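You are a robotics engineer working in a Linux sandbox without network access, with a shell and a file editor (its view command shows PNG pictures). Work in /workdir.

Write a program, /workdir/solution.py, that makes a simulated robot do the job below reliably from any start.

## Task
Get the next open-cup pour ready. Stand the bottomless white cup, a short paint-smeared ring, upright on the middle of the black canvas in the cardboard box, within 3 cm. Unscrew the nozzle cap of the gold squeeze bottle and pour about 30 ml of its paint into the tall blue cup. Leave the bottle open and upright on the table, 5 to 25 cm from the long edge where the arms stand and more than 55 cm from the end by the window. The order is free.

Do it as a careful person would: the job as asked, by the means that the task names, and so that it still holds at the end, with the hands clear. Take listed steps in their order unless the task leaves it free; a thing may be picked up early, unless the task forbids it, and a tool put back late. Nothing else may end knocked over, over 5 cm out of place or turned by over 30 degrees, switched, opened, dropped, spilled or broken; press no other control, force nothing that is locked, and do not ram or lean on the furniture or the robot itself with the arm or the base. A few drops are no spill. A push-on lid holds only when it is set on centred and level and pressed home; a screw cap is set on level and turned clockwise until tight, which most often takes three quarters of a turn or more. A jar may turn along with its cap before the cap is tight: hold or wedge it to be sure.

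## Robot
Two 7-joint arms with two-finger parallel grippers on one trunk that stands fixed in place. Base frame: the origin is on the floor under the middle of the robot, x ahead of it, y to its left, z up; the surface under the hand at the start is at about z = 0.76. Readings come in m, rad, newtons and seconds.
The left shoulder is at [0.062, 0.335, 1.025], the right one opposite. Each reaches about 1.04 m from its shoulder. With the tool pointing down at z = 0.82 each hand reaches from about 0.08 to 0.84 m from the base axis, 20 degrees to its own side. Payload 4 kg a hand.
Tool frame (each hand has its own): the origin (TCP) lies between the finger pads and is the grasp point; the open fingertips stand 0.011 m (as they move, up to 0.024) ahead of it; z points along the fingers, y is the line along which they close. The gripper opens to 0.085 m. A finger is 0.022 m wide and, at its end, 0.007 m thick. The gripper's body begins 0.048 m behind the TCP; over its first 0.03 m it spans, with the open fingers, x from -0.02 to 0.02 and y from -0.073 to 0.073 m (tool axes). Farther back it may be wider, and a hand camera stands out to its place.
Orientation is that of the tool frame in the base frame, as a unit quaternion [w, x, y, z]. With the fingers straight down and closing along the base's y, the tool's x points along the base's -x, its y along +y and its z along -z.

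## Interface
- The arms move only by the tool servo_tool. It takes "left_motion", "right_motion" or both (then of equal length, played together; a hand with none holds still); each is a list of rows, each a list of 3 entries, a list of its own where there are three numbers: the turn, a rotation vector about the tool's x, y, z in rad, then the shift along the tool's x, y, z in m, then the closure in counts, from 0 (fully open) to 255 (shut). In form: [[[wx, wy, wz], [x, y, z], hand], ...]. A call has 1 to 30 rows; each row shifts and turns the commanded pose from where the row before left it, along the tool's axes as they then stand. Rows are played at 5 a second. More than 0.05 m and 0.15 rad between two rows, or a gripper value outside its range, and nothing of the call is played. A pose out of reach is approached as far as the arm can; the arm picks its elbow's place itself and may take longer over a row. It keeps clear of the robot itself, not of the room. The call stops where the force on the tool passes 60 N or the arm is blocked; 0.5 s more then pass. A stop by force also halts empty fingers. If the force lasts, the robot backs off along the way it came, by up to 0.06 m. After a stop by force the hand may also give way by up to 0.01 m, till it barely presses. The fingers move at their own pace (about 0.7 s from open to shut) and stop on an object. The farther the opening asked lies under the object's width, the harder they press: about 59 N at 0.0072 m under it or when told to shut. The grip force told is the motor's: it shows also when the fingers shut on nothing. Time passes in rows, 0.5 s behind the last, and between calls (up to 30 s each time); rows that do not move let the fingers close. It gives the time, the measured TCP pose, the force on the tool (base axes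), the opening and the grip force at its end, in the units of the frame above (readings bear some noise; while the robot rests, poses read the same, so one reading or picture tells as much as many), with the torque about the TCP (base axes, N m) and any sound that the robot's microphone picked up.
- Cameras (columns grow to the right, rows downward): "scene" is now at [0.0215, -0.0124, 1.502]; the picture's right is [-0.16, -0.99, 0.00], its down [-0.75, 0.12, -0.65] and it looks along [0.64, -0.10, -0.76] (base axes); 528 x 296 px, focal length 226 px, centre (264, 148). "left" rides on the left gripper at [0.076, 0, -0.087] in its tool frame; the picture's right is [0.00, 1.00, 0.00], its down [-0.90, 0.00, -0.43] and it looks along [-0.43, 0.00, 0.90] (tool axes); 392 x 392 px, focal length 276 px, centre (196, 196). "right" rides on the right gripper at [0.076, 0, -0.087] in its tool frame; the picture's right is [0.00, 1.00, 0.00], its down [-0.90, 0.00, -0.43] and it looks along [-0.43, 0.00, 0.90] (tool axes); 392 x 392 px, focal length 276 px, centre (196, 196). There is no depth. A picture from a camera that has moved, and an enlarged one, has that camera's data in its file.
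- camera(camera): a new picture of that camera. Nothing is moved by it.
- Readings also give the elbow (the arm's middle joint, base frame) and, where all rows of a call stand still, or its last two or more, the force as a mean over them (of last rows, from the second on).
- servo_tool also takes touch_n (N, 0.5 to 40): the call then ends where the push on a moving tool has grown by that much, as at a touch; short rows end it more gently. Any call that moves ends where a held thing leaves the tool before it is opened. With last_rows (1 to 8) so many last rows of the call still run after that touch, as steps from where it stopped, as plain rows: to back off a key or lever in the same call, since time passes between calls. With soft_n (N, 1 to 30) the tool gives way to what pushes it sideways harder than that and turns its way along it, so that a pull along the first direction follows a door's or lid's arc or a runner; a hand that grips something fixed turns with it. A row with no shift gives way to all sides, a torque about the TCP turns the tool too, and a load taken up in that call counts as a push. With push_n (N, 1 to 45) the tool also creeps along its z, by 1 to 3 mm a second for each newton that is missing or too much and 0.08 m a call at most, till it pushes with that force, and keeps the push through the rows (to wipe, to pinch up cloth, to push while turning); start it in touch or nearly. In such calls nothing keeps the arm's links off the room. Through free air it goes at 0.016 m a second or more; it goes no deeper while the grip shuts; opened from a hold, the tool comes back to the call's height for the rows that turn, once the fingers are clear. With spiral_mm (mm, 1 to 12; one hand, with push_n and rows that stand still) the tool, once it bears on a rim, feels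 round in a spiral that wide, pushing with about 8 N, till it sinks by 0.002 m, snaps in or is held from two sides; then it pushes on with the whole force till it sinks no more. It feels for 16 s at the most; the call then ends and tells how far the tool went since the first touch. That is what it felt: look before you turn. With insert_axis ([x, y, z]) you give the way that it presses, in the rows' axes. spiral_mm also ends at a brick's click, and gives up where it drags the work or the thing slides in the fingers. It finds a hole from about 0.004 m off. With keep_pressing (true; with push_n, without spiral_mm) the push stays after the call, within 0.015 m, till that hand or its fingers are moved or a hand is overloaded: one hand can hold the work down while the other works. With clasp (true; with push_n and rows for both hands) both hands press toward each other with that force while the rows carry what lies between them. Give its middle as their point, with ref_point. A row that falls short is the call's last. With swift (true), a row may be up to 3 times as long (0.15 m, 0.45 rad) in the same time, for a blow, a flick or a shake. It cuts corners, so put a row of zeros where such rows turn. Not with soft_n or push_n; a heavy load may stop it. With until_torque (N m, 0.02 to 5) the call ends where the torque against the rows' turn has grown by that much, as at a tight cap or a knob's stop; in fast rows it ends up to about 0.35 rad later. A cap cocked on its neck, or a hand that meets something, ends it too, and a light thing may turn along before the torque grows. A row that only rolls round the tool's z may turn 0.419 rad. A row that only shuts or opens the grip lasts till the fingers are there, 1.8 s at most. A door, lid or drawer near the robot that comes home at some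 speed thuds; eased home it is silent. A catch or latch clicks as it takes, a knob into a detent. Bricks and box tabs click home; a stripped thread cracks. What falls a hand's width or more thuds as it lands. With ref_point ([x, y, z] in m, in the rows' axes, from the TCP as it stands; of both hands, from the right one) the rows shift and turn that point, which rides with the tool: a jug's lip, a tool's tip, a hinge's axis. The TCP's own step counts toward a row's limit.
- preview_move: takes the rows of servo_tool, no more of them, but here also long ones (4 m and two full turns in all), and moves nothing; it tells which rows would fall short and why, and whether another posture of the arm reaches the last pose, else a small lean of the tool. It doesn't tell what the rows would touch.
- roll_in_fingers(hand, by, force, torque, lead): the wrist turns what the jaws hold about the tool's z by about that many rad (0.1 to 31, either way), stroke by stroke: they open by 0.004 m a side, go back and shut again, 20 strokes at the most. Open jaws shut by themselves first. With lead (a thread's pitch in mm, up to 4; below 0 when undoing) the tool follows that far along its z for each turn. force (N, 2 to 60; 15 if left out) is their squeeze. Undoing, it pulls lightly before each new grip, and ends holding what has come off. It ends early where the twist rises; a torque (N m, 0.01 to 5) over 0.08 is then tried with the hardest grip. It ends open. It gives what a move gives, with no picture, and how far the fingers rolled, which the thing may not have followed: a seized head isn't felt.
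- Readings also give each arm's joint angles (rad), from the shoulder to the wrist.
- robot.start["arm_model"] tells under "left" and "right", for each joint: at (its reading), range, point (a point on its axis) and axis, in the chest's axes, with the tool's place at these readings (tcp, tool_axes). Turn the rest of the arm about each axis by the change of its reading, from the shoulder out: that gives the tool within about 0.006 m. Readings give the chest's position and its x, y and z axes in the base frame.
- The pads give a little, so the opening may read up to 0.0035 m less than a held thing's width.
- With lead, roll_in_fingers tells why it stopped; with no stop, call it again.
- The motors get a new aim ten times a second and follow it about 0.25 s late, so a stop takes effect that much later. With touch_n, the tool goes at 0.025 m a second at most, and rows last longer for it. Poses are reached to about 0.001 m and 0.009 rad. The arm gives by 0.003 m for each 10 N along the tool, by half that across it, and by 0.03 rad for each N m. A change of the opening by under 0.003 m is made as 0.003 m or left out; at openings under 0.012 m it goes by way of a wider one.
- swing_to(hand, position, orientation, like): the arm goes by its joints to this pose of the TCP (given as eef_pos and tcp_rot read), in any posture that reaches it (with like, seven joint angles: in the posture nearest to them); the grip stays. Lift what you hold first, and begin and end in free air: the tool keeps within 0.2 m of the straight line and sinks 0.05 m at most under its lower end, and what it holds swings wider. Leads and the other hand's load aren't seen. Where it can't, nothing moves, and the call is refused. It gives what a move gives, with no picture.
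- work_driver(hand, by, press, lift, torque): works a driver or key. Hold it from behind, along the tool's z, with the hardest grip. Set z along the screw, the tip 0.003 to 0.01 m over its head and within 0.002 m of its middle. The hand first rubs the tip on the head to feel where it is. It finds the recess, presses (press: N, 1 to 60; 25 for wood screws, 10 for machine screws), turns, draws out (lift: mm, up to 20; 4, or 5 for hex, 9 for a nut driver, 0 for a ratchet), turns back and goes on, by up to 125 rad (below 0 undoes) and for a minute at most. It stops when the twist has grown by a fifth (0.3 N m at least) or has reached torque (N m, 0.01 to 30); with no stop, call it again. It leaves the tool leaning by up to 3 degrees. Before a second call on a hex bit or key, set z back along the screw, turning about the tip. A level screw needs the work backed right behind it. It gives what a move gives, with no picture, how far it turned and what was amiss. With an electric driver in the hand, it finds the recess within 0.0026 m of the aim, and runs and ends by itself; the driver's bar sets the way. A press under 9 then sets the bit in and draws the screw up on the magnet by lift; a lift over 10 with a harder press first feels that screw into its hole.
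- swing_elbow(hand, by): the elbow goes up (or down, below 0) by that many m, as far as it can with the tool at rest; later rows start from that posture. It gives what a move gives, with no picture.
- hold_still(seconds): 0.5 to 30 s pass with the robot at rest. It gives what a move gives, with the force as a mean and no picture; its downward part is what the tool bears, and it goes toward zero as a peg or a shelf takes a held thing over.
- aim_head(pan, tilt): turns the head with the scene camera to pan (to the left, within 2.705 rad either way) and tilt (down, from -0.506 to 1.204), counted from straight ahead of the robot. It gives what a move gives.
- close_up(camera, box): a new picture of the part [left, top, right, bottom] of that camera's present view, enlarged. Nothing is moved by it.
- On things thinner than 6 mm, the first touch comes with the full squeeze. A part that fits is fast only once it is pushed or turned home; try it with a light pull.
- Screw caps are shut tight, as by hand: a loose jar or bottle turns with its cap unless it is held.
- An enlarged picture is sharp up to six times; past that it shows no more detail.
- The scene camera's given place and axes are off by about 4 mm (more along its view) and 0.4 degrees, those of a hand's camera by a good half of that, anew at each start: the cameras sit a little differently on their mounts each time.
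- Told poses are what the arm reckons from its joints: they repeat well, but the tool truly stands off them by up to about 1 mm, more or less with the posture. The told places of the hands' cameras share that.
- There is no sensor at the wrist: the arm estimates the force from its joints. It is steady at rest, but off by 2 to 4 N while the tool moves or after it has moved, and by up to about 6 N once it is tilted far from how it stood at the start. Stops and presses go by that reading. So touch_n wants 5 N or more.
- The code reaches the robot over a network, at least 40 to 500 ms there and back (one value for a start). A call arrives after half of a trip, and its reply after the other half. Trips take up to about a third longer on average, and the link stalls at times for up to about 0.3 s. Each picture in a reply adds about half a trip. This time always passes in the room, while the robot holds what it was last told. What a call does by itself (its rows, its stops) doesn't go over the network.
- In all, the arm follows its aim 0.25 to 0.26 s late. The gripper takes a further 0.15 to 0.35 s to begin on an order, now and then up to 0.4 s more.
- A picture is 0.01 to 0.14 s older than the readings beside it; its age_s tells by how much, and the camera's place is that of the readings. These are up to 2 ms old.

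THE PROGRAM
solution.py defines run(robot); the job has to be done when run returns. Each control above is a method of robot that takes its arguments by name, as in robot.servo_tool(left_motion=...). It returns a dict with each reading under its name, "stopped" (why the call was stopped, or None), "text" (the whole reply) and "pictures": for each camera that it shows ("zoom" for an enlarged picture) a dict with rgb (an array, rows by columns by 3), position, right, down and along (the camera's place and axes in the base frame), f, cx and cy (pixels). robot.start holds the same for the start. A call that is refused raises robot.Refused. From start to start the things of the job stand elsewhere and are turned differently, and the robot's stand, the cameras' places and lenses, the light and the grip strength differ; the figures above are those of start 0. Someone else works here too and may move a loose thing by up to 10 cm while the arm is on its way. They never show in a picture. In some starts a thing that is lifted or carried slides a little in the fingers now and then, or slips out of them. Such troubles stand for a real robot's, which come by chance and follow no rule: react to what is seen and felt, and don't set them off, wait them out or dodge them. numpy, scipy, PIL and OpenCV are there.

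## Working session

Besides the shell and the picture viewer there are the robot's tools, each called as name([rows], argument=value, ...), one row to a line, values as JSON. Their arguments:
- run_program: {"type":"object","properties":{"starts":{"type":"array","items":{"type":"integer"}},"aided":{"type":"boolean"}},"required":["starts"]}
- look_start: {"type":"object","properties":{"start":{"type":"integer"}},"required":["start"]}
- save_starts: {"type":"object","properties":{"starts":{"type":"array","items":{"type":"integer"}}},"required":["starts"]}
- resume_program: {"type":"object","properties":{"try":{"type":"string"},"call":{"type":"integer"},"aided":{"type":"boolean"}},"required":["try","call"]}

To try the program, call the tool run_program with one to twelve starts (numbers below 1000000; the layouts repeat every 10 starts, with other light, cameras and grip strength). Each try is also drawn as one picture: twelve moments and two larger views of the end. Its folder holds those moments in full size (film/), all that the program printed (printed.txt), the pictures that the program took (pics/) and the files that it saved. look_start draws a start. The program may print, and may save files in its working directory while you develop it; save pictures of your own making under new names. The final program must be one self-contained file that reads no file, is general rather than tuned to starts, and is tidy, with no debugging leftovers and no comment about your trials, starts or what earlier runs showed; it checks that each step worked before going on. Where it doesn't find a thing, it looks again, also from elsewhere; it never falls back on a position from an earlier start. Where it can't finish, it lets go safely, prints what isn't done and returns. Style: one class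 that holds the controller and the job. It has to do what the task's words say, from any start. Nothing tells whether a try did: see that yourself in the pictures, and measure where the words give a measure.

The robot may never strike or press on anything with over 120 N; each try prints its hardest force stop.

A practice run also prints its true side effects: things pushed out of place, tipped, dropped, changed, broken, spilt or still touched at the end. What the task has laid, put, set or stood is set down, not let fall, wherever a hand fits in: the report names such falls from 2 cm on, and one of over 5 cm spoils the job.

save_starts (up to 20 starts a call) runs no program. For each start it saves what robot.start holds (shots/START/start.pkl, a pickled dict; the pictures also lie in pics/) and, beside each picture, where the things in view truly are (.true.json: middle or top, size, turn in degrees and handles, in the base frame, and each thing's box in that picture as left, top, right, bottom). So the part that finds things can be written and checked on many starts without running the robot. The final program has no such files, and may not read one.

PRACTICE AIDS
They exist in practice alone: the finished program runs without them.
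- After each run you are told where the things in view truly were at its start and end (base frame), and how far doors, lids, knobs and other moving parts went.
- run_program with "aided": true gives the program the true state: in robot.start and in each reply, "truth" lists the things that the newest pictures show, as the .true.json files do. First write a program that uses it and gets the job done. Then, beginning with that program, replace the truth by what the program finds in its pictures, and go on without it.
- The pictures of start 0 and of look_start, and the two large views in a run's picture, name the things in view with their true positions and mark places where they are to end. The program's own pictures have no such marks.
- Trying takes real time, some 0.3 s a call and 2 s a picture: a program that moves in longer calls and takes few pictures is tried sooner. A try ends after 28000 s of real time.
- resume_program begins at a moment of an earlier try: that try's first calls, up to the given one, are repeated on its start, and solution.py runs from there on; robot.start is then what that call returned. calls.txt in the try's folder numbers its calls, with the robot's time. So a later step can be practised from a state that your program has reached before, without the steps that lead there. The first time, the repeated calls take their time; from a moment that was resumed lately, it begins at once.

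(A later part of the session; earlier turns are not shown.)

```bash
cd /workdir/dev; sed -n 1,420p main.py
```

```text
"""Prepares an open-cup pour: ring on the canvas, 30 ml of gold paint in the blue cup."""
import math
from contextlib import suppress

import cv2
import numpy as np
from scipy.ndimage import gaussian_filter1d, map_coordinates, maximum_filter, median_filter
from scipy.optimize import least_squares
from scipy.spatial.transform import Rotation

UP = np.array([0.0, 0.0, 1.0])

# The things, in m. A profile lists (height, radius) from the foot up.
TABLE, SLAB = 0.76, 0.03
CANVAS_TOP, CANVAS_SIDE, CANVAS_DEPTH = 0.849, 0.296, 0.044
BOX_TOP, BOX_LEAN = 1.0, 0.11
RING = ((0.0, 0.0329), (0.039, 0.0288))
CUP = ((0.0, 0.0305), (0.11, 0.0446))
CUP_INSIDE = ((0.001, 0.0295), (0.11, 0.0435))
BOTTLE = ((0.002, 0.0255), (0.117, 0.026), (0.138, 0.017))
BULK = {"ring": (0.034, 0.04), "cup": (0.045, 0.11), "bottle": (0.027, 0.192), "cap": (0.019, 0.047),
        "stray thing": (0.04, 0.05)}
RING_WIDTH, BOTTLE_WIDTH, CAP_WIDTH = 0.061, 0.0515, 0.037
CAP_FOOT, MOUTH, NECK = 0.145, 0.158, 0.0155

# Height of the TCP over a thing's foot when it is gripped, and the opening with which the fingers come to it.
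RING_GRIP, BOTTLE_GRIP, CAP_GRIP = 0.0265, 0.075, 0.0235
OPEN, AROUND_BOTTLE, AROUND_CAP = 0.0852, 0.075, 0.06
FROM_ABOVE = {"ring": (RING_GRIP, RING_WIDTH, OPEN), "cap": (CAP_GRIP, CAP_WIDTH, AROUND_CAP),
              "bottle": (CAP_FOOT + CAP_GRIP, CAP_WIDTH, AROUND_CAP)}
AHEAD = 0.0067  # slanting fingers meet a thing's axis this far beyond the TCP
MOST_SLIDE = 0.012

# The pour: amounts in ml, the flow in ml a second, tilts in degrees. A puddle lists (share of the cup's floor, amount).
DOSE, ENOUGH, STREAM, FLOW = 30.0, 28.7, 23.0, 2.0
PUDDLE = ((0.0, 0.0), (0.7, 8.0), (0.85, 11.5), (1.0, 16.0))
MENISCUS = 0.0011
WATCH = (0.115, 0.39)  # how far beside the cup's foot and over it the watching camera stands
DRY_TILT, REST_TILT, FULL_TILT = 50, 60, 120

# The robot.
SIDE = {"left": 1, "right": -1}
SHOULDER = {"left": np.array([0.06, 0.332, 1.025]), "right": np.array([0.06, -0.332, 1.025])}
UPPER_ARM, FOREARM, HAND = 0.421, 0.314, 0.309
JOINT_LIMITS = np.array([3.05, 2.2, 3.05, 2.53, 3.05, 2.04, 3.05])
CAMERA = np.array([0.076, 0.0, -0.087])
ALOFT = 1.12
POSTS = (((0.0, 0.0), 0.06, 1.6), ((0.06, 0.33), 0.055, 1.08), ((0.06, -0.33), 0.055, 1.08))


class PourSetup:
    """The controller and the job. A pose is (position, axes); a failed step raises RuntimeError."""

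    def __init__(self, robot):
        self.robot = robot
        self.state = robot.start
        self.closure = {"left": 0, "right": 0}
        self.held = {"left": None, "right": None}
        self.parked = {"left": False, "right": False}
        self.places = {}
        self.views, self.head_error = {}, np.zeros(3)
        self.edge = self.edge_slope = self.edge_span = self.wall = self.canvas = self.pitch = None
        self.ring_in_box = False
        self.slide, self.mouth, self.capped = 0.0, np.array([MOUTH - BOTTLE_GRIP, 0, 0]), True
        self.empty = None
        self.poured, self.tilt = 0.0, REST_TILT

    # ---------------------------------------------------------------- moving

    def call(self, control, **arguments):
        try:
            reply = getattr(self.robot, control)(**arguments)
        except self.robot.Refused as refusal:
            raise RuntimeError(f"{control} was refused: {refusal}") from refusal
        if reply.get("left_eef_pos") is not None:
            self.state = reply
        return reply

    def pose(self, hand):
        w, x, y, z = self.state[hand + "_tcp_rot"]
        return np.array(self.state[hand + "_eef_pos"]), Rotation.from_quat([x, y, z, w]).as_matrix()

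    @staticmethod
    def axes(heading, pitch=0.0, roll=0.0):
        """Tool axes for fingers that point along a heading and pitch down, camera on top (degrees)."""
        level = np.array([[0, 0, 1], [0, -1, 0], [1, 0, 0]])
        return (Rotation.from_euler("ZY", [heading, pitch], degrees=True).as_matrix() @ level
                @ Rotation.from_euler("z", roll, degrees=True).as_matrix())

    @staticmethod
    def between(start, end, step, turn):
        """Evenly spaced poses that lead from one pose to another."""
        twist = Rotation.from_matrix(start[1].T @ end[1]).as_rotvec()
        count = max(1, math.ceil(np.linalg.norm(end[0] - start[0]) / step), math.ceil(np.linalg.norm(twist) / turn))
        return [(start[0] + (end[0] - start[0]) * k / count,
                 start[1] @ Rotation.from_rotvec(twist * k / count).as_matrix()) for k in range(1, count + 1)]

    def filled(self, poses):
        """The poses of a way, with more between those that lie far apart."""
        return poses[:1] + [pose for pair in zip(poses, poses[1:]) for pose in self.between(*pair, 0.08, 0.5)]

    def play(self, hand, poses, step=0.035, turn=0.12, **options):
        """Moves through the poses; returns why the move was stopped, or None."""
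        rows, now = [], self.pose(hand)
        for goal in poses:
            for position, axes in self.between(now, goal, step, turn):
                twist = Rotation.from_matrix(now[1].T @ axes).as_rotvec()
                rows.append([twist.tolist(), (now[1].T @ (position - now[0])).tolist(), self.closure[hand]])
                now = position, axes
        self.parked[hand] = False
        for first in range(0, len(rows), 30):
            stopped = self.call("servo_tool", **{hand + "_motion": rows[first:first + 30]}, **options)["stopped"]
            if stopped:
                return stopped
        return None

    def move(self, hand, *poses, step=0.035, turn=0.12):
        """Moves through the poses and checks that the hand has arrived with what it holds."""
        stopped = self.play(hand, poses, step, turn)
        self.check_hold(hand)
        if self.miss(hand, poses[-1]) > 0.005 and not stopped:
            self.raise_elbow(hand, 0.0)
            stopped = self.play(hand, poses[-1:], step, turn)
        if self.miss(hand, poses[-1]) > 0.008:
            raise RuntimeError(f"the {hand} hand did not get where it should ({stopped or 'it fell short'})")

    def miss(self, hand, goal):
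        position, axes = self.pose(hand)
        return max(np.linalg.norm(position - goal[0]), 0.15 * Rotation.from_matrix(axes.T @ goal[1]).magnitude())

    def raised(self, hand, height):
        position, axes = self.pose(hand)
        return np.r_[position[:2], max(height, position[2])], axes

    def swing(self, hand, goal, joints=None, halvings=2):
        """Goes to a pose by the joints, into the posture with the elbow up; in two halves if no way is found."""
        if joints is None:
            joints = np.clip(self.posture(hand, goal)[0], -JOINT_LIMITS, JOINT_LIMITS)
        x, y, z, w = Rotation.from_matrix(goal[1]).as_quat().tolist()
        self.parked[hand] = False
        with suppress(RuntimeError):
            self.call("swing_to", hand=hand, position=goal[0].tolist(), orientation=[w, x, y, z], like=joints.tolist())
        self.check_hold(hand)
        if self.miss(hand, goal) > 0.01:
            if not halvings:
                raise RuntimeError(f"the {hand} arm did not finish its swing")
            midway = (joints + self.state[hand + "_joint angles"]) / 2
            position, axes = self.pose_at(hand, midway)
            self.swing(hand, (self.lifted(position[:2], max(position[2], ALOFT)), axes), midway, halvings - 1)
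            self.swing(hand, goal, joints, halvings - 1)

    def raise_elbow(self, hand, slack=0.03):
        sag = self.posture(hand, self.pose(hand))[1][2] - self.state[hand + "_elbow"][2]
        if sag > slack + 0.005:
            self.call("swing_elbow", hand=hand, by=float(sag))

    def grip(self, hand, opening):
        """Drives the fingers to an opening and returns the one at which they come to rest."""
        self.closure[hand] = int(np.clip(round((OPEN - opening) / OPEN * 255), 0, 255))
        reached = math.inf
        for _ in range(4):
            self.call("servo_tool", **{hand + "_motion": [[[0, 0, 0], [0, 0, 0], self.closure[hand]]]})
            before, reached = reached, self.state[hand + "_opening"]
            arrived = abs(reached - opening) < 0.001 and self.state[hand + "_grip_force"] < 0.6
            if arrived or abs(reached - before) < 0.001:
                break
        return reached

    def take(self, hand, thing, width, squeeze):
        """Shuts the fingers on a thing of this width and checks that they press on it."""
        wide = self.state[hand + "_opening"]
        opening = self.grip(hand, width - squeeze)
        if not width - squeeze < opening < width + 0.006 or self.state[hand + "_grip_force"] < 2:
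            self.grip(hand, wide)
            raise RuntimeError(f"the fingers missed the {thing}")
        self.held[hand] = thing, opening
        self.places.pop(thing, None)

    def check_hold(self, hand):
        if self.held[hand]:
            thing, opening = self.held[hand]
            if self.state[hand + "_opening"] < opening - 0.006 or self.state[hand + "_grip_force"] < 0.6:
                self.held[hand] = None
                raise RuntimeError(f"the {thing} slipped out of the fingers")

    def set_down(self, hand, goal, slack=0.02):
        """Feels its way down to the pose until what the hand holds stands, which may be `slack` sooner."""
        position, axes = goal
        if self.pose(hand)[0][2] > position[2] + slack + 0.025:
            self.move(hand, (position + (slack + 0.015) * UP, axes), step=0.02)
        before = math.inf
        for _ in range(4):
            self.play(hand, [(position - 0.006 * UP, axes)], step=0.004, touch_n=6)
            self.check_hold(hand)
            height = self.pose(hand)[0][2] - position[2]
            if height < 0.003 or (height < slack and before - height < 0.003):
                return
            before = height
        self.places["stray thing"] = position[:2]
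        self.move(hand, self.raised(hand, position[2] + height + 0.02), step=0.01)
        raise RuntimeError(f"the {self.held[hand][0]} did not come to stand")

    def release(self, hand, opening):
        thing, self.held[hand] = self.held[hand][0], None
        self.places[thing] = self.pose(hand)[0][:2]
        self.grip(hand, opening)

    def lift_clear(self, hand):
        """Lifts a hand above everything, drawing it in where the arm is stretched."""
        high, axes = self.raised(hand, ALOFT)
        wrist = high - HAND * axes[:, 2] - SHOULDER[hand]
        spare = math.sqrt(max(0.69 ** 2 - wrist[2] ** 2, 0.0)) / np.linalg.norm(wrist[:2])
        high[:2] -= wrist[:2] * max(0.0, 1 - spare)
        if self.miss(hand, (high, axes)) > 0.005:
            self.move(hand, (high, axes))

    def park(self, hand):
        """Takes an empty hand to its own side, out of the head camera's way."""
        if self.parked[hand] or self.held[hand]:
            return
        if self.state[hand + "_opening"] < AROUND_CAP - 0.003:
            self.grip(hand, AROUND_BOTTLE)
        self.lift_clear(hand)
        if hand == "left":
            self.swing(hand, (np.array([0.38, 0.46, 1.15]), self.axes(-70, 35)))
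        else:
            self.swing(hand, (np.array([0.42, -0.48, 1.15]), self.axes(70)))
        self.parked[hand] = True

    # -------------------------------------------------------------- planning

    @staticmethod
    def posture(hand, pose):
        """Joint angles and elbow for a pose with the elbow up, and how far the wrist is from the shoulder."""
        position, axes = pose
        arm = position - HAND * axes[:, 2] - SHOULDER[hand]
        reach = np.linalg.norm(arm)
        span = np.clip(reach, 0.15, UPPER_ARM + FOREARM - 1e-4)
        swivel = math.atan2(arm[1], arm[0])
        bend = math.acos((span ** 2 - UPPER_ARM ** 2 - FOREARM ** 2) / (2 * UPPER_ARM * FOREARM))
        lift = math.acos(arm[2] / reach) - math.atan2(FOREARM * math.sin(bend), UPPER_ARM + FOREARM * math.cos(bend))
        wrist = Rotation.from_euler("ZY", [swivel, lift + bend]).as_matrix().T @ axes @ np.diag([-1, -1, 1])
        flex = math.acos(np.clip(wrist[2, 2], -1, 1))
        rolls = np.array([math.atan2(wrist[1, 2], wrist[0, 2]), math.atan2(wrist[2, 1], -wrist[2, 0])])
        if axes[2, 2] > -0.87 and (hand == "right" or abs(rolls[1]) > math.pi / 2):
            flex, rolls = -flex, rolls - np.copysign(math.pi, rolls)
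        joints = np.array([-SIDE[hand] * swivel, lift, 0, bend, SIDE[hand] * rolls[0], flex, SIDE[hand] * rolls[1]])
        elbow = SHOULDER[hand] + Rotation.from_euler("ZY", [swivel, lift]).apply(UPPER_ARM * UP)
        return joints, elbow, reach

    def pose_at(self, hand, joints):
        """The pose that joint angles give."""
        model = self.robot.start["arm_model"][hand]
        position, axes = np.array(model["tcp"]), np.array(model["tool_axes"]).T
        for angle, at, point, axis in list(zip(joints, model["at"], model["point"], model["axis"]))[::-1]:
            turn = Rotation.from_rotvec((angle - at) * np.array(axis)).as_matrix()
            position, axes = point + turn @ (position - point), turn @ axes
        return position + self.state["chest position"], axes

    def body(self, hand, pose, opening=OPEN):
        """Spheres (x, y, z, radius) that cover the hand, the forearm and, at its width, the bottle."""
        half = opening / 2
        parts = [(0, 0, -0.085, 0.04), (0, 0, -0.13, 0.04), (0, 0, -0.19, 0.046), (0, 0, -0.25, 0.047),
                 (*CAMERA, 0.022)]
        for sign in (1, -1):
            parts += [(0, sign * (half + 0.004), 0.006, 0.013), (0, sign * (half + 0.011), -0.022, 0.014),
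                      (0, sign * (half + 0.014), -0.055, 0.02), (0.065, sign * 0.025, -0.155, 0.028)]
        if opening == BOTTLE_WIDTH:
            parts += [(-0.058, 0, 0, 0.03), (-0.02, 0, 0, 0.027), (0.03, 0, 0, 0.027), (0.07, 0, 0, 0.02)]
        parts = np.array(parts, float)
        parts[:, :3] = pose[0] + parts[:, :3] @ pose[1].T
        forearm = np.linspace(pose[0] - HAND * pose[1][:, 2], self.posture(hand, pose)[1], 5)
        return np.vstack([parts, np.column_stack([forearm, np.full(5, 0.05)])])

    def depth(self, points):
        """Distance from the table's front edge."""
        points = np.asarray(points)
        return (points[..., 0] - self.edge - self.edge_slope * points[..., 1]) / math.hypot(1, self.edge_slope)

    def on_table(self, depth, y):
        return np.stack(np.broadcast_arrays(self.edge + self.edge_slope * y + depth, y), -1)

    def stands(self):
        """Places on the table where a thing may be stood: along the front edge, well away from both ends."""
        ys = np.arange(max(self.edge_span[0] + 0.6, -0.5), self.edge_span[1] - 0.1, 0.03)
        return [self.on_table(depth, y) for depth in (0.09, 0.12, 0.15, 0.18, 0.21) for y in ys]

    def room(self, hand, poses, opening=OPEN, skip=(), other=None):
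        """The least margin, in m, that the poses leave to obstacles and to the arm's limits."""
        margin = 1.0
        for pose in poses:
            joints, _, reach = self.posture(hand, pose)
            slack = JOINT_LIMITS - np.abs(joints)
            slack[5] += 0.25  # the elbow swings out to spare the wrist
            margin = min(margin, 0.25 * slack.min(), 1.5 * (0.728 - reach))
            if margin < 0:
                return margin
        spheres = np.vstack([self.body(hand, pose, opening) for pose in poses])
        centres, radii = spheres[:, :3], spheres[:, 3]
        posts = [(xy, BULK[name][0], TABLE + BULK[name][1]) for name, xy in self.places.items() if name not in skip]
        gaps = [(np.linalg.norm(centres[:, :2] - xy, axis=1) - radius, top) for xy, radius, top in [*posts, *POSTS]]
        wall = self.wall - BOX_LEAN * (centres[:, 2].clip(TABLE, BOX_TOP) - TABLE)
        for aside, top in gaps + [(wall - self.depth(centres), BOX_TOP)]:
            margin = min(margin, (np.hypot(aside.clip(0), (centres[:, 2] - top).clip(0)) - radii).min())
        if other is not None:
            apart = np.linalg.norm(centres[:, None] - other[:, :3], axis=2) - radii[:, None] - other[:, 3]
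            margin = min(margin, apart.min())
        return margin

    @staticmethod
    def ranked(options, enough=0.04):
        """The choices of (margin, cost, choice) that have room, best first: margin counts up to a comfortable one."""
        options = [option for option in options if option[0] > 0.003]
        return [option[2] for option in sorted(options, key=lambda option: option[1] - min(option[0], enough))]

    # ---------------------------------------------------------------- seeing

    def picture(self, control, camera, **arguments):
        picture = self.call(control, camera=camera, **arguments)["pictures"]["zoom" if arguments else camera]
        return {**picture, "position": picture["position"] - self.head_error * (camera == "scene")}

    def look(self, camera):
        self.views[camera] = self.picture("camera", camera)
        return self.views[camera]

    def zoom(self, camera, points):
        """A new, enlarged picture of the part of a camera's last view that holds the points."""
        size = np.array(self.views[camera]["rgb"].shape[1::-1])
        pixels = self.project(self.views[camera], points)
        low, high = pixels.min(0), pixels.max(0)
        extent = size * np.clip(((high - low) / size).max(), 1 / 6, 1)
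        corner = np.clip((low + high - extent) / 2, 0, size - extent)
        return self.picture("close_up", camera, box=[int(value) for value in (*corner, *(corner + extent))])

    def trim_head(self, error):
        """Takes out the error by which the head camera misplaced a thing that a hand has then found."""
        if np.linalg.norm(error) < 0.025:
            self.head_error[:2] += error
            self.edge -= error[0]
            self.places["cup"] = self.places["cup"] - error

    @staticmethod
    def project(picture, points):
        rays = np.asarray(points) - picture["position"]
        scale = picture["f"] / np.maximum(rays @ picture["along"], 0.01)
        return np.stack([picture["cx"] + scale * (rays @ picture["right"]),
                         picture["cy"] + scale * (rays @ picture["down"])], -1)

    @staticmethod
    def sample(image, pixels):
        return map_coordinates(image, [pixels[..., 1] - 0.5, pixels[..., 0] - 0.5], order=1, cval=np.nan)

    @staticmethod
    def blueness(picture):
        rgb = cv2.GaussianBlur(picture["rgb"].astype(np.float32), (0, 0), 0.7)
        return (rgb[..., 2] - rgb[..., 0]) / (rgb[..., 2] + rgb[..., 0] + 30)

    @staticmethod
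    def brightness(picture, channel):
        return np.log(cv2.GaussianBlur(picture["rgb"][..., channel].astype(np.float32), (0, 0), 0.7) + 20)

    @staticmethod
    def lifted(xy, z):
        xy = np.asarray(xy, float)
        return np.concatenate([xy, np.full(xy.shape[:-1] + (1,), z)], -1)

    def circle(self, xy, z, radius, count=48):
        angles = np.linspace(0, 2 * np.pi, count, endpoint=False)
        return self.lifted(np.asarray(xy)[:2] + radius * np.column_stack([np.cos(angles), np.sin(angles)]), z)

    def solid(self, xy, profile, foot=TABLE):
        return np.vstack([self.circle(xy, foot + height, radius) for height, radius in profile])

    def outline(self, picture, points):
        pixels = self.project(picture, points)
        return pixels[cv2.convexHull(pixels.astype(np.float32), returnPoints=False)[:, 0]]

    @staticmethod
    def outside(polygons, pixels):
        """How far pixels lie outside the overlap of convex polygons, and the outward normals there."""
        corners = np.vstack(polygons)
        sides = np.vstack([np.roll(polygon, -1, 0) - polygon for polygon in polygons])
        normals = sides[:, ::-1] * [1, -1] / (np.linalg.norm(sides, axis=1, keepdims=True) + 1e-9)
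        distances = pixels @ normals.T - (corners * normals).sum(1)
        return distances.max(1), normals[distances.argmax(1)]

    def border(self, polygons, count=80):
        """Points along the border of the overlap of convex polygons, with their outward normals."""
        points = []
        for polygon in polygons:
            loop = np.vstack([polygon, polygon[:1]])
            run = np.r_[0, np.cumsum(np.linalg.norm(np.diff(loop, axis=0), axis=1))]
            stations = (np.arange(count) + 0.5) * run[-1] / count
            points.append(np.column_stack([np.interp(stations, run, loop[:, k]) for k in (0, 1)]))
        points = np.vstack(points)
        distances, normals = self.outside(polygons, points)
        return points[distances < 0.05], normals[distances < 0.05]

    def fit(self, image, model, guess, reach, contrast, hidden=None):
        """Fits a model's outline to where the image falls off outward, searching `reach` pixels to each side.

        Returns the model's values and the share of the visible outline that lies on such an edge.
        """
        values, share = np.array(guess, float), 0.0
        for span in np.maximum(3.0, reach / np.array([1, 2, 3])):
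            points, normals = self.border(model(values))
            run = np.linspace(-span, span, 4 * int(span) + 1)
            profiles = self.sample(image, points[:, None] + run[:, None] * normals[:, None])
            seen = ~np.isnan(profiles).any(1)
            if hidden is not None:
                seen &= ~hidden(points)
            if seen.sum() < max(12, 0.35 * len(points)):
                return values, 0.0
            falls = -6.3 * gaussian_filter1d(profiles[seen], 2.5, axis=1, order=1, mode="nearest")
            edges = (points[seen] + run[falls.argmax(1), None] * normals[seen])[falls.max(1) > contrast]
            if len(edges) < 10:
                return values, 0.0
            result = least_squares(lambda v: self.outside(model(v), edges)[0], values, loss="cauchy",
                                   f_scale=max(0.7, span / 8), x_scale=0.001, max_nfev=15)
            values, share = result.x, np.sum(np.abs(result.fun) < max(1.0, reach / 8)) / seen.sum()
```

```bash
cd /workdir/dev; sed -n 420,800p main.py
```

```text
            values, share = result.x, np.sum(np.abs(result.fun) < max(1.0, reach / 8)) / seen.sum()
        return values, share

    def ring_likeness(self, picture, places, foot):
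        """For each place, how much it looks like the ring there: white walls all round a shaded floor."""
        toward = picture["position"][:2] - places
        bearings = np.arctan2(toward[:, 1], toward[:, 0])[:, None] + np.linspace(-0.85, 0.85, 9)
        outward = np.stack([np.cos(bearings), np.sin(bearings)], -1)

        def shades(image, heights, radii):
            points = [self.lifted(places[:, None] + radius * outward, foot + height)
                      for height, radius in zip(heights, radii)]
            return self.sample(image, self.project(picture, np.array(points)))

        (_, wide), (top, narrow) = RING
        light, contrasts = self.brightness(picture, 2), []
        for heights, radii in (((top - 0.003, top), (narrow, narrow - 0.004)),
                               ((0.007, 0), (-wide, 0.002 - wide)),
                               ((0.015, top), (wide - 0.002, narrow - 0.008)),
                               ((0.018, 0), (0.002 - wide, 0.005 - wide))):
            wall, floor = shades(light, heights, radii)
            contrasts.append(((wall - floor) / 0.25).clip(-1, 1).mean(1) + 0.05 * (wall - floor).mean(1).clip(0, 1))
        tint = np.abs(shades(self.blueness(picture), (0.02, 0.02), (wide, -wide))).mean((0, 2))
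        return np.nan_to_num((np.min(contrasts, 0) + np.mean(contrasts, 0)) / 2 - 2 * tint, nan=-1)

    def spot_ring(self, picture, grid, foot):
        places = grid.reshape(-1, 2)
        places = self.near(places[self.ring_likeness(picture, places, foot).argmax()], 0.008, 0.0005).reshape(-1, 2)
        likeness = self.ring_likeness(picture, places, foot)
        xy = np.average(places, 0, np.exp(likeness / 0.04))
        coarse = np.linalg.norm(self.lifted(xy, foot) - picture["position"]) / picture["f"] > 0.002
        self.last_share = [round(float(likeness.max()), 2)]  # DEV
        return xy if likeness.max() > (0.52 if coarse else 0.65) else None

    def spot(self, picture, thing, grid, foot=TABLE):
        """Where on the grid of places the ring, the cup or the bottle stands in the picture, or None."""
        def model(xy):
            return [self.outline(picture, self.solid(xy, profile))]

        if thing == "ring":
            return self.spot_ring(picture, grid, foot)
        profile, colour = (CUP, 0.15) if thing == "cup" else (BOTTLE, -0.5)
        image = np.sign(colour) * self.blueness(picture)
        surface = [(height, 0.92 * np.interp(height, *zip(*profile))) for height in (0.003, 0.04, 0.075, 0.11)]
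        points = self.lifted(grid, 0)[:, :, None] + self.solid((0, 0), surface)[::5]
        tints = self.sample(image, self.project(picture, points))
        score = np.nan_to_num(tints / abs(colour), nan=0.4).clip(0, 1).mean(-1)
        peaks = np.argwhere((score == maximum_filter(score, 9)) & (score > 0.45))
        fits = [(None, 0.5)]
        for row, column in sorted(peaks, key=lambda peak: -score[tuple(peak)])[:4]:
            distance = np.linalg.norm(self.lifted(grid[row, column], TABLE + 0.03) - picture["position"])
            fits.append(self.fit(image, model, grid[row, column], 0.012 * picture["f"] / distance, 0.06))
        self.last_share = [round(float(f[1]), 2) for f in fits[1:]]  # DEV
        return max(fits, key=lambda found: found[1])[0]

    @staticmethod
    def near(xy, reach=0.13, step=0.005):
        steps = np.arange(-reach, reach + step / 2, step)
        return np.asarray(xy)[:2] + np.stack(np.meshgrid(steps, steps), -1)

    def strip(self):
        """Places on the free strip of table in front of the box."""
        return self.on_table(np.arange(0.01, self.wall + 0.02, 0.005)[:, None],
                             np.arange(-0.75, self.edge_span[1] + 0.03, 0.005)[None])

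    def find_table(self, picture):
        """Finds the table's front edge, how far it runs, and the foot of the box's front wall."""
        def along(image, x, z):
            return self.sample(image, self.project(picture, self.lifted(np.stack(np.broadcast_arrays(x, ys), -1), z)))

        warm = -self.blueness(picture)
        wood = self.brightness(picture, 1) + 3 * warm
        xs, ys = np.arange(0.1, 0.5, 0.003)[:, None], np.arange(-1.4, 0.8, 0.01)
        lines = []
        for slope in np.arange(-0.12, 0.121, 0.01):
            floor, rim, inner = (along(wood, xs + slope * ys + offset, TABLE - SLAB) for offset in (-0.008, 0.008, 0.1))
            steps = np.where(np.abs(inner - rim) < 0.25, np.nan_to_num(rim - floor).clip(0, 0.8), 0)
            row = steps.sum(1).argmax()
            lines.append((steps[row].sum(), xs[row, 0], slope, ys[median_filter(steps[row], 9) > 0.15]))
        _, edge, slope, seen = max(lines, key=lambda line: line[0])
        depths = np.arange(0.1, 0.6, 0.003)
        tints = along(warm, edge + slope * ys + depths[:, None], TABLE)
        cardboard = (tints > np.nanmedian(tints[0]) + 0.08).sum(1) > 35
        if len(seen) < 50 or not cardboard.any():
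            return False
        self.edge, self.edge_slope, self.edge_span = edge, slope, (seen.min(), seen.max())
        self.wall = depths[cardboard.argmax()]
        return True

    def survey(self, thing):
        """Finds a thing on the table with the head camera, or else from where the hands wait."""
        for camera, pan in (("scene", 0.0), ("scene", 0.4), ("scene", -0.4), ("left", 0.0), ("right", 0.0)):
            self.aim_head(pan)
            xy = self.spot(self.look(camera), thing, self.strip())
            if xy is not None:
                closer = self.zoom(camera, self.solid(xy, ((0, 0.09), (BULK[thing][1], 0.09))))
                xy = self.spot(closer, thing, self.near(xy, 0.03))
            if xy is not None:
                self.places[thing] = xy
                return xy
        raise RuntimeError(f"the {thing} was not found")

    def aim_head(self, pan, tilt=0.92):
        if np.abs(np.array(self.state["head pan, tilt"]) - [pan, tilt]).max() > 0.03:
            self.call("aim_head", pan=pan, tilt=tilt)

    def glance(self, *things):
        """Updates the places of things that the head camera sees; returns how far any has moved."""
        view, moved = self.look("scene"), 0.0
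        for thing in things:
            xy = self.spot(view, thing, self.near(self.places[thing]) if thing in self.places else self.strip())
            if xy is not None:
                moved = max(moved, np.linalg.norm(xy - self.places.get(thing, xy)))
                self.places[thing] = xy
        return moved

    def find_canvas(self, picture, guess, reach):
        """The middle of the dark square that stands out most within reach of the guess, or None."""
        image, yaws = self.brightness(picture, 1), np.arange(0.0, 90.0, 6.0)
        around = self.sample(image, self.project(picture, self.lifted(self.near(guess, 0.25), CANVAS_TOP)))
        dark, plain = np.nanpercentile(around, (8, 55))
        image = ((image - dark) / max(plain - dark, 0.1)).clip(0, 1)
        for span, step, band in ((reach, 0.012, 0.016), (0.056, 0.004, 0.007), (0.006, 0.0015, 0.004)):
            grid, found = self.near(guess, span, step).reshape(-1, 2), []
            for yaw in yaws:
                contrasts, weights = [], []
                for side in range(4):
                    _, along, out = self.axes(yaw + 90 * side).T
                    facing = out[:2] @ (picture["position"][:2] - guess) > CANVAS_SIDE / 2
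                    border = (self.lifted(grid, CANVAS_TOP - CANVAS_DEPTH * facing)[:, None]
                              + CANVAS_SIDE * (out / 2 + np.linspace(-0.47, 0.47, 24)[:, None] * along))
                    outer, inner = (self.sample(image, self.project(picture, border + way * band * out))
                                    for way in (1, -1))
                    contrasts.append(np.nan_to_num(outer - inner).mean(1))
                    weights.append(0.3 if facing else 1.0)  # a side that faces the camera ends in shadow
                contrast = np.average(contrasts, 0, weights)
                found.append((contrast.max(), yaw, grid[contrast.argmax()]))
            contrast, yaw, guess = max(found, key=lambda square: square[0])
            yaws = yaw + np.linspace(-1.5, 1.5, 9) * (yaws[1] - yaws[0])
        self.last_share = contrast, yaw  # DEV
        return guess if contrast > 0.2 else None

    def check_seat(self):
        """Sees how far the bottle has slid in the right hand, where its mouth is and whether the cap is on."""
        def shade(x, y, z):
            points = np.stack(np.broadcast_arrays(x - BOTTLE_GRIP - slide, y + aside, z + ahead), -1)
            return np.nan_to_num(self.sample(gold, self.project(picture, position + points @ axes.T)), nan=0.3)

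        picture = self.look("right")
        position, axes = self.pose("right")
        gold, across, fits = -self.blueness(picture), np.linspace(-0.01, 0.01, 5), []
        slide, aside, ahead = (grid.reshape(-1, 1) for grid in np.meshgrid(
            np.arange(-0.012, 0.046, 0.001), np.arange(-0.008, 0.0081, 0.001), np.arange(-0.015, 0.0151, 0.0015)))
        for top in (BOTTLE[2][0], MOUTH):  # where the gold ends with the cap on, and with it off
            heights = np.linspace(0.1, top, 16)
            radii = np.interp(heights, *zip(*BOTTLE, (CAP_FOOT, NECK)))
            turned = radii / (ahead - CAMERA[2])  # seen from close by, the outline lies before the axis
            y, z = radii * np.sqrt(1 - turned ** 2), -radii * turned
            falls = [shade(heights, side * (y - 0.001), z) - shade(heights, side * (y + 0.001), z) for side in (1, -1)]
            falls.append(shade(top - 0.003, across, -0.012) - shade(top + 0.005, across, 0.012))
            above = np.median(shade(top + 0.014, 1.2 * across, 0), 1)
            score = np.hstack(falls).clip(-0.25, 0.25).mean(1) - 0.5 * (above - 0.3).clip(0)
            fits.append((score.max(), top < MOUTH, slide[score.argmax(), 0], ahead[score.argmax(), 0]))
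        self.last_share = (*max(fits), min(fits)[0])  # DEV
        score, self.capped, self.slide, ahead = max(fits)
        if score < 0.08:
            raise RuntimeError("the bottle is not seen between the fingers")
        self.mouth = np.array([MOUTH - BOTTLE_GRIP - self.slide, 0, ahead])

    def track(self, hand, thing, settle=True):
        """Finds a thing again with a hand's camera, until it is seen at rest; fails if it is gone or far off."""
        known = self.places[thing]
        for _ in range(6):
            before = self.places[thing]
            xy = self.spot(self.look(hand), thing, self.near(before, 0.13 if thing == "cup" else 0.04))
            if xy is None:
                break
            self.places[thing] = xy
            if np.linalg.norm(xy - known) > 0.03:
                break
            if not settle or np.linalg.norm(xy - before) < 0.0035:
                return xy
            self.call("hold_still", seconds=0.5)
        raise RuntimeError(f"the {thing} is no longer where it was")

    def look_into_cup(self, expected):
        """From an enlarged picture: the height and radius of the disc at the cup's bottom, and its floor's tints."""
        def rim(values):
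            return [self.outline(picture, self.circle(values[:2], TABLE + CUP[1][0], values[2], 96))]

        def disc(values):
            return [self.outline(picture, self.circle(xy + values[2] * picture["right"][:2], values[0], values[1], 96))]

        def hidden(pixels):
            return self.outside(rim([*xy, CUP[1][1] - 0.004]), pixels)[0] > 0

        picture = self.zoom("left", self.solid(expected, ((0, 0.035), (0.11, 0.052))))
        image = self.blueness(picture)
        (*xy, _), share = self.fit(image, rim, (*expected, CUP[1][1]), 14, 0.05)
        if share < 0.5 or np.linalg.norm(xy - expected) > 0.005:
            raise RuntimeError("the cup is no longer where it was")
        self.last_share = np.round(1000 * (xy - expected), 2), round(float(share), 2)  # DEV
        fits = [self.fit(-image, disc, (TABLE + height, np.interp(height, *zip(*CUP_INSIDE)), 0), 12, 0.04, hidden)
                for height in (0.002, 0.012)]
        values, share = max(fits, key=lambda found: found[1])
        self.last_share += np.round(1000 * values, 2), round(float(share), 2)  # DEV
        floor = self.near(xy, CUP_INSIDE[0][1], 0.002).reshape(-1, 2)
        floor = floor[np.linalg.norm(floor - xy, axis=1) < CUP_INSIDE[0][1] - 0.002]
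        floor = self.project(picture, self.lifted(floor, (values if self.empty is None else self.empty)[0]))
        return values[:2] if share > 0.3 else None, self.sample(image, floor[~hidden(floor)])

    def gauge(self, xy):
        """How many ml of paint lie in the cup: from the puddle's size at first, and then from its level."""
        disc, tints = self.look_into_cup(xy)
        covered = np.mean(tints < self.empty[2] - 0.09)
        puddle = np.interp(covered, *zip(*PUDDLE))
        if covered < 0.9 or disc is None:
            return puddle
        rise, growth = disc - self.empty[:2]
        slant, taper = WATCH[0] / WATCH[1], np.polyfit(*zip(*CUP_INSIDE), 1)[0]
        depth = min(rise, (slant * rise + growth) / (slant + taper))  # a puddle short of the wall seems too high
        radius = np.interp(CUP_INSIDE[0][0] + depth / 2, *zip(*CUP_INSIDE))
        return max(puddle, 1e6 * math.pi * radius ** 2 * (depth - MENISCUS))

    # ------------------------------------------------------ taking from above

    def way_down(self, thing, xy, axes):
        """A hand's poses down to a thing and back: aloft, far, close, gripping, lifted, and aloft again."""
        grasp = self.lifted(xy - AHEAD * axes[:2, 2], TABLE + FROM_ABOVE[thing][0])
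        far, close = grasp - 0.12 * axes[:, 2], grasp - 0.07 * axes[:, 2]
        positions = self.lifted(far[:2], 1.1), far, close, grasp, grasp + 0.04 * UP, self.lifted(far[:2], ALOFT)
        return [(position, axes) for position in positions]

    def room_down(self, hand, thing, xy, axes):
        return self.room(hand, self.filled(self.way_down(thing, xy, axes)), FROM_ABOVE[thing][2], skip=[thing])

    def reach_for(self, hand, thing, close, grasp):
        self.move(hand, close)
        if self.play(hand, [grasp], step=0.01, touch_n=10):
            self.move(hand, close)
            raise RuntimeError(f"the hand met something on its way to the {thing}")
        self.take(hand, thing, FROM_ABOVE[thing][1], 0.013)

    def pick(self, hand, thing, axes):
        """Goes down to a thing, finding it twice more on the way, and lifts it."""
        aloft, far = self.way_down(thing, self.places[thing], axes)[:2]
        self.swing(hand, aloft)
        self.grip(hand, FROM_ABOVE[thing][2])
        self.move(hand, far)
        self.move(hand, self.way_down(thing, self.track(hand, thing, settle=False), axes)[2])
        close, grasp, up, aloft = self.way_down(thing, self.track(hand, thing), axes)[2:]
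        self.reach_for(hand, thing, close, grasp)
        self.move(hand, up, step=0.01)
        self.move(hand, aloft)

    def put_aside(self, hand="left", fits=lambda xy: True):
        """Stands what a hand holds from above on a near and free place of the table that fits."""
        if not self.held[hand]:
            return
        thing = self.held[hand][0]
        grip, _, opening = FROM_ABOVE[thing]
        if thing != "cap":
            self.lift_clear(hand)
        position, axes = self.pose(hand)
        self.glance("cup")
        idle = "right" if hand == "left" else "left"
        other = self.body(idle, self.pose(idle), BOTTLE_WIDTH)
        twist = self.state[hand + "_joint angles"][6]
        unwind = SIDE[hand] * (twist - np.clip(twist, -2.0, 2.0))
        options = []
        for xy in self.stands():
            bearings = [math.atan2(y, x) for x, y in (xy, position[:2]) - SHOULDER[hand][:2]]
            turned = Rotation.from_euler("z", bearings[0] - bearings[1] + unwind).as_matrix() @ axes
            poses = [(self.lifted(xy, z), turned) for z in (TABLE + grip, TABLE + grip + 0.075, position[2])]
            gaps = [np.linalg.norm(xy - place) - BULK[name][0] - BULK[thing][0] for name, place in self.places.items()]
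            cost = 0.07 * (np.linalg.norm(xy - position[:2]) + abs(self.depth(xy) - 0.15))
            options.append((min(self.room(hand, poses, opening, other=other), *gaps), cost, poses))
        for down, _, over in self.ranked(options, 0.06):
            if fits(down[0][:2]):
                self.move(hand, over)
                self.set_down(hand, down)
                self.release(hand, opening)
                self.move(hand, over)
                return
        raise RuntimeError(f"there is no room to put the {thing} down")

    def fetch(self, hand, thing, fits):
        """Takes a thing that is hemmed in from straight above, and stands it at a place that fits."""
        xy, options = self.places[thing], []
        for heading in range(0, 360, 10):
            for pitch in (95, 103, 111):
                axes = self.axes(heading, pitch)
                twist = abs(self.posture(hand, self.way_down(thing, xy, axes)[3])[0][6])
                options.append((self.room_down(hand, thing, xy, axes), 0.003 * twist + 1e-4 * pitch, axes))
        ways = self.ranked(options, 0.025)
        if not ways or (thing == "bottle" and not self.capped):
            raise RuntimeError(f"there is no room to take the {thing}")
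        try:
            self.pick(hand, thing, ways[0])
            self.put_aside(hand, fits)
        finally:
            self.let_go([hand])

    def approach(self, hand, thing, headings):
        """Finds a thing and the best of the headings that have room at its place; fetches it out if there is none."""
        for _ in range(2):
            xy = self.survey(thing)
            self.glance(*({"cup", "bottle"} - {thing}))
            for heading in headings(xy):
                return xy, heading
            self.fetch(hand, thing, headings)
        raise RuntimeError(f"the {thing} still has no room")

    # -------------------------------------------------------------- the ring

    def over_canvas(self, back, height, xy=None):
        """The left hand's pose this far short of the canvas's middle (or of xy), pointing away from its shoulder."""
        away = self.canvas - SHOULDER["left"][:2]
        away /= np.linalg.norm(away)
        axes = self.axes(math.degrees(math.atan2(away[1], away[0])), self.pitch)
        return self.lifted((self.canvas if xy is None else xy) - back * away - AHEAD * axes[:2, 2], height), axes

    def survey_canvas(self):
        """Finds the canvas with the head camera, and the steepest pitch of the hand that still reaches it."""
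        guess = self.on_table(self.wall + 0.33, 0.0)
        for pan, tilt in ((0.0, 0.92), (0.0, 0.7), (0.25, 0.8)):
            self.aim_head(pan, tilt)
            self.look("scene")
            self.canvas = self.find_canvas(self.zoom("scene", self.circle(guess, CANVAS_TOP, 0.36)), guess, 0.2)
            if self.canvas is not None:
                for self.pitch in range(42, 25, -1):
                    if self.posture("left", self.over_canvas(-0.005, CANVAS_TOP + RING_GRIP + 0.02))[2] < 0.722:
                        break
                return
        raise RuntimeError("the canvas was not found")

    def refine_canvas(self):
        xy = self.find_canvas(self.look("left"), self.canvas, 0.11)
        if xy is None:
            raise RuntimeError("the canvas is not seen from above")
        self.canvas = xy

    def ring_headings(self, xy):
        return self.ranked((self.room_down("left", "ring", xy, self.axes(heading, self.pitch)),
                            abs(heading + 50) * 5e-5, heading) for heading in range(-170, 180, 10))

    def ring_on_canvas(self):
        xy = self.spot(self.look("left"), "ring", self.near(self.canvas, 0.14), CANVAS_TOP)
        self.ring_in_box = xy is not None
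        if xy is None:
            raise RuntimeError("the ring is not seen upright on the canvas")
        return xy

    def place_ring(self):
        if self.canvas is None:
            self.survey_canvas()
        if not (self.held["left"] or self.ring_in_box):
            _, heading = self.approach("left", "ring", self.ring_headings)
            self.pick("left", "ring", self.axes(heading, self.pitch))
        standing = CANVAS_TOP + RING_GRIP
        self.lift_clear("left")
        self.swing("left", self.over_canvas(0.3, ALOFT))
        self.ring_in_box = True
        self.refine_canvas()
        self.move("left", self.over_canvas(0.2, 1.06), self.over_canvas(0.12, 1.0))
        self.raise_elbow("left", 0.01)
        if not self.held["left"]:
            xy = self.ring_on_canvas()
            self.grip("left", OPEN)
            self.reach_for("left", "ring", self.over_canvas(0.05, 0.92, xy), self.over_canvas(0, standing, xy))
            self.move("left", self.over_canvas(0.01, standing + 0.02, xy), step=0.01)
        self.move("left", self.over_canvas(0.02, 0.935), self.over_canvas(0, standing + 0.038), step=0.025)
        self.set_down("left", self.over_canvas(0, standing), 0.032)
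        self.release("left", OPEN)
        self.places.pop("ring")
        self.move("left", self.over_canvas(0.05, 0.92), step=0.015)
        self.move("left", self.over_canvas(0.12, 1.0))
        xy = self.ring_on_canvas()
        self.move("left", self.over_canvas(0.2, 1.06), self.over_canvas(0.3, ALOFT))
        self.refine_canvas()
        if np.linalg.norm(xy - self.canvas) > 0.018:
```

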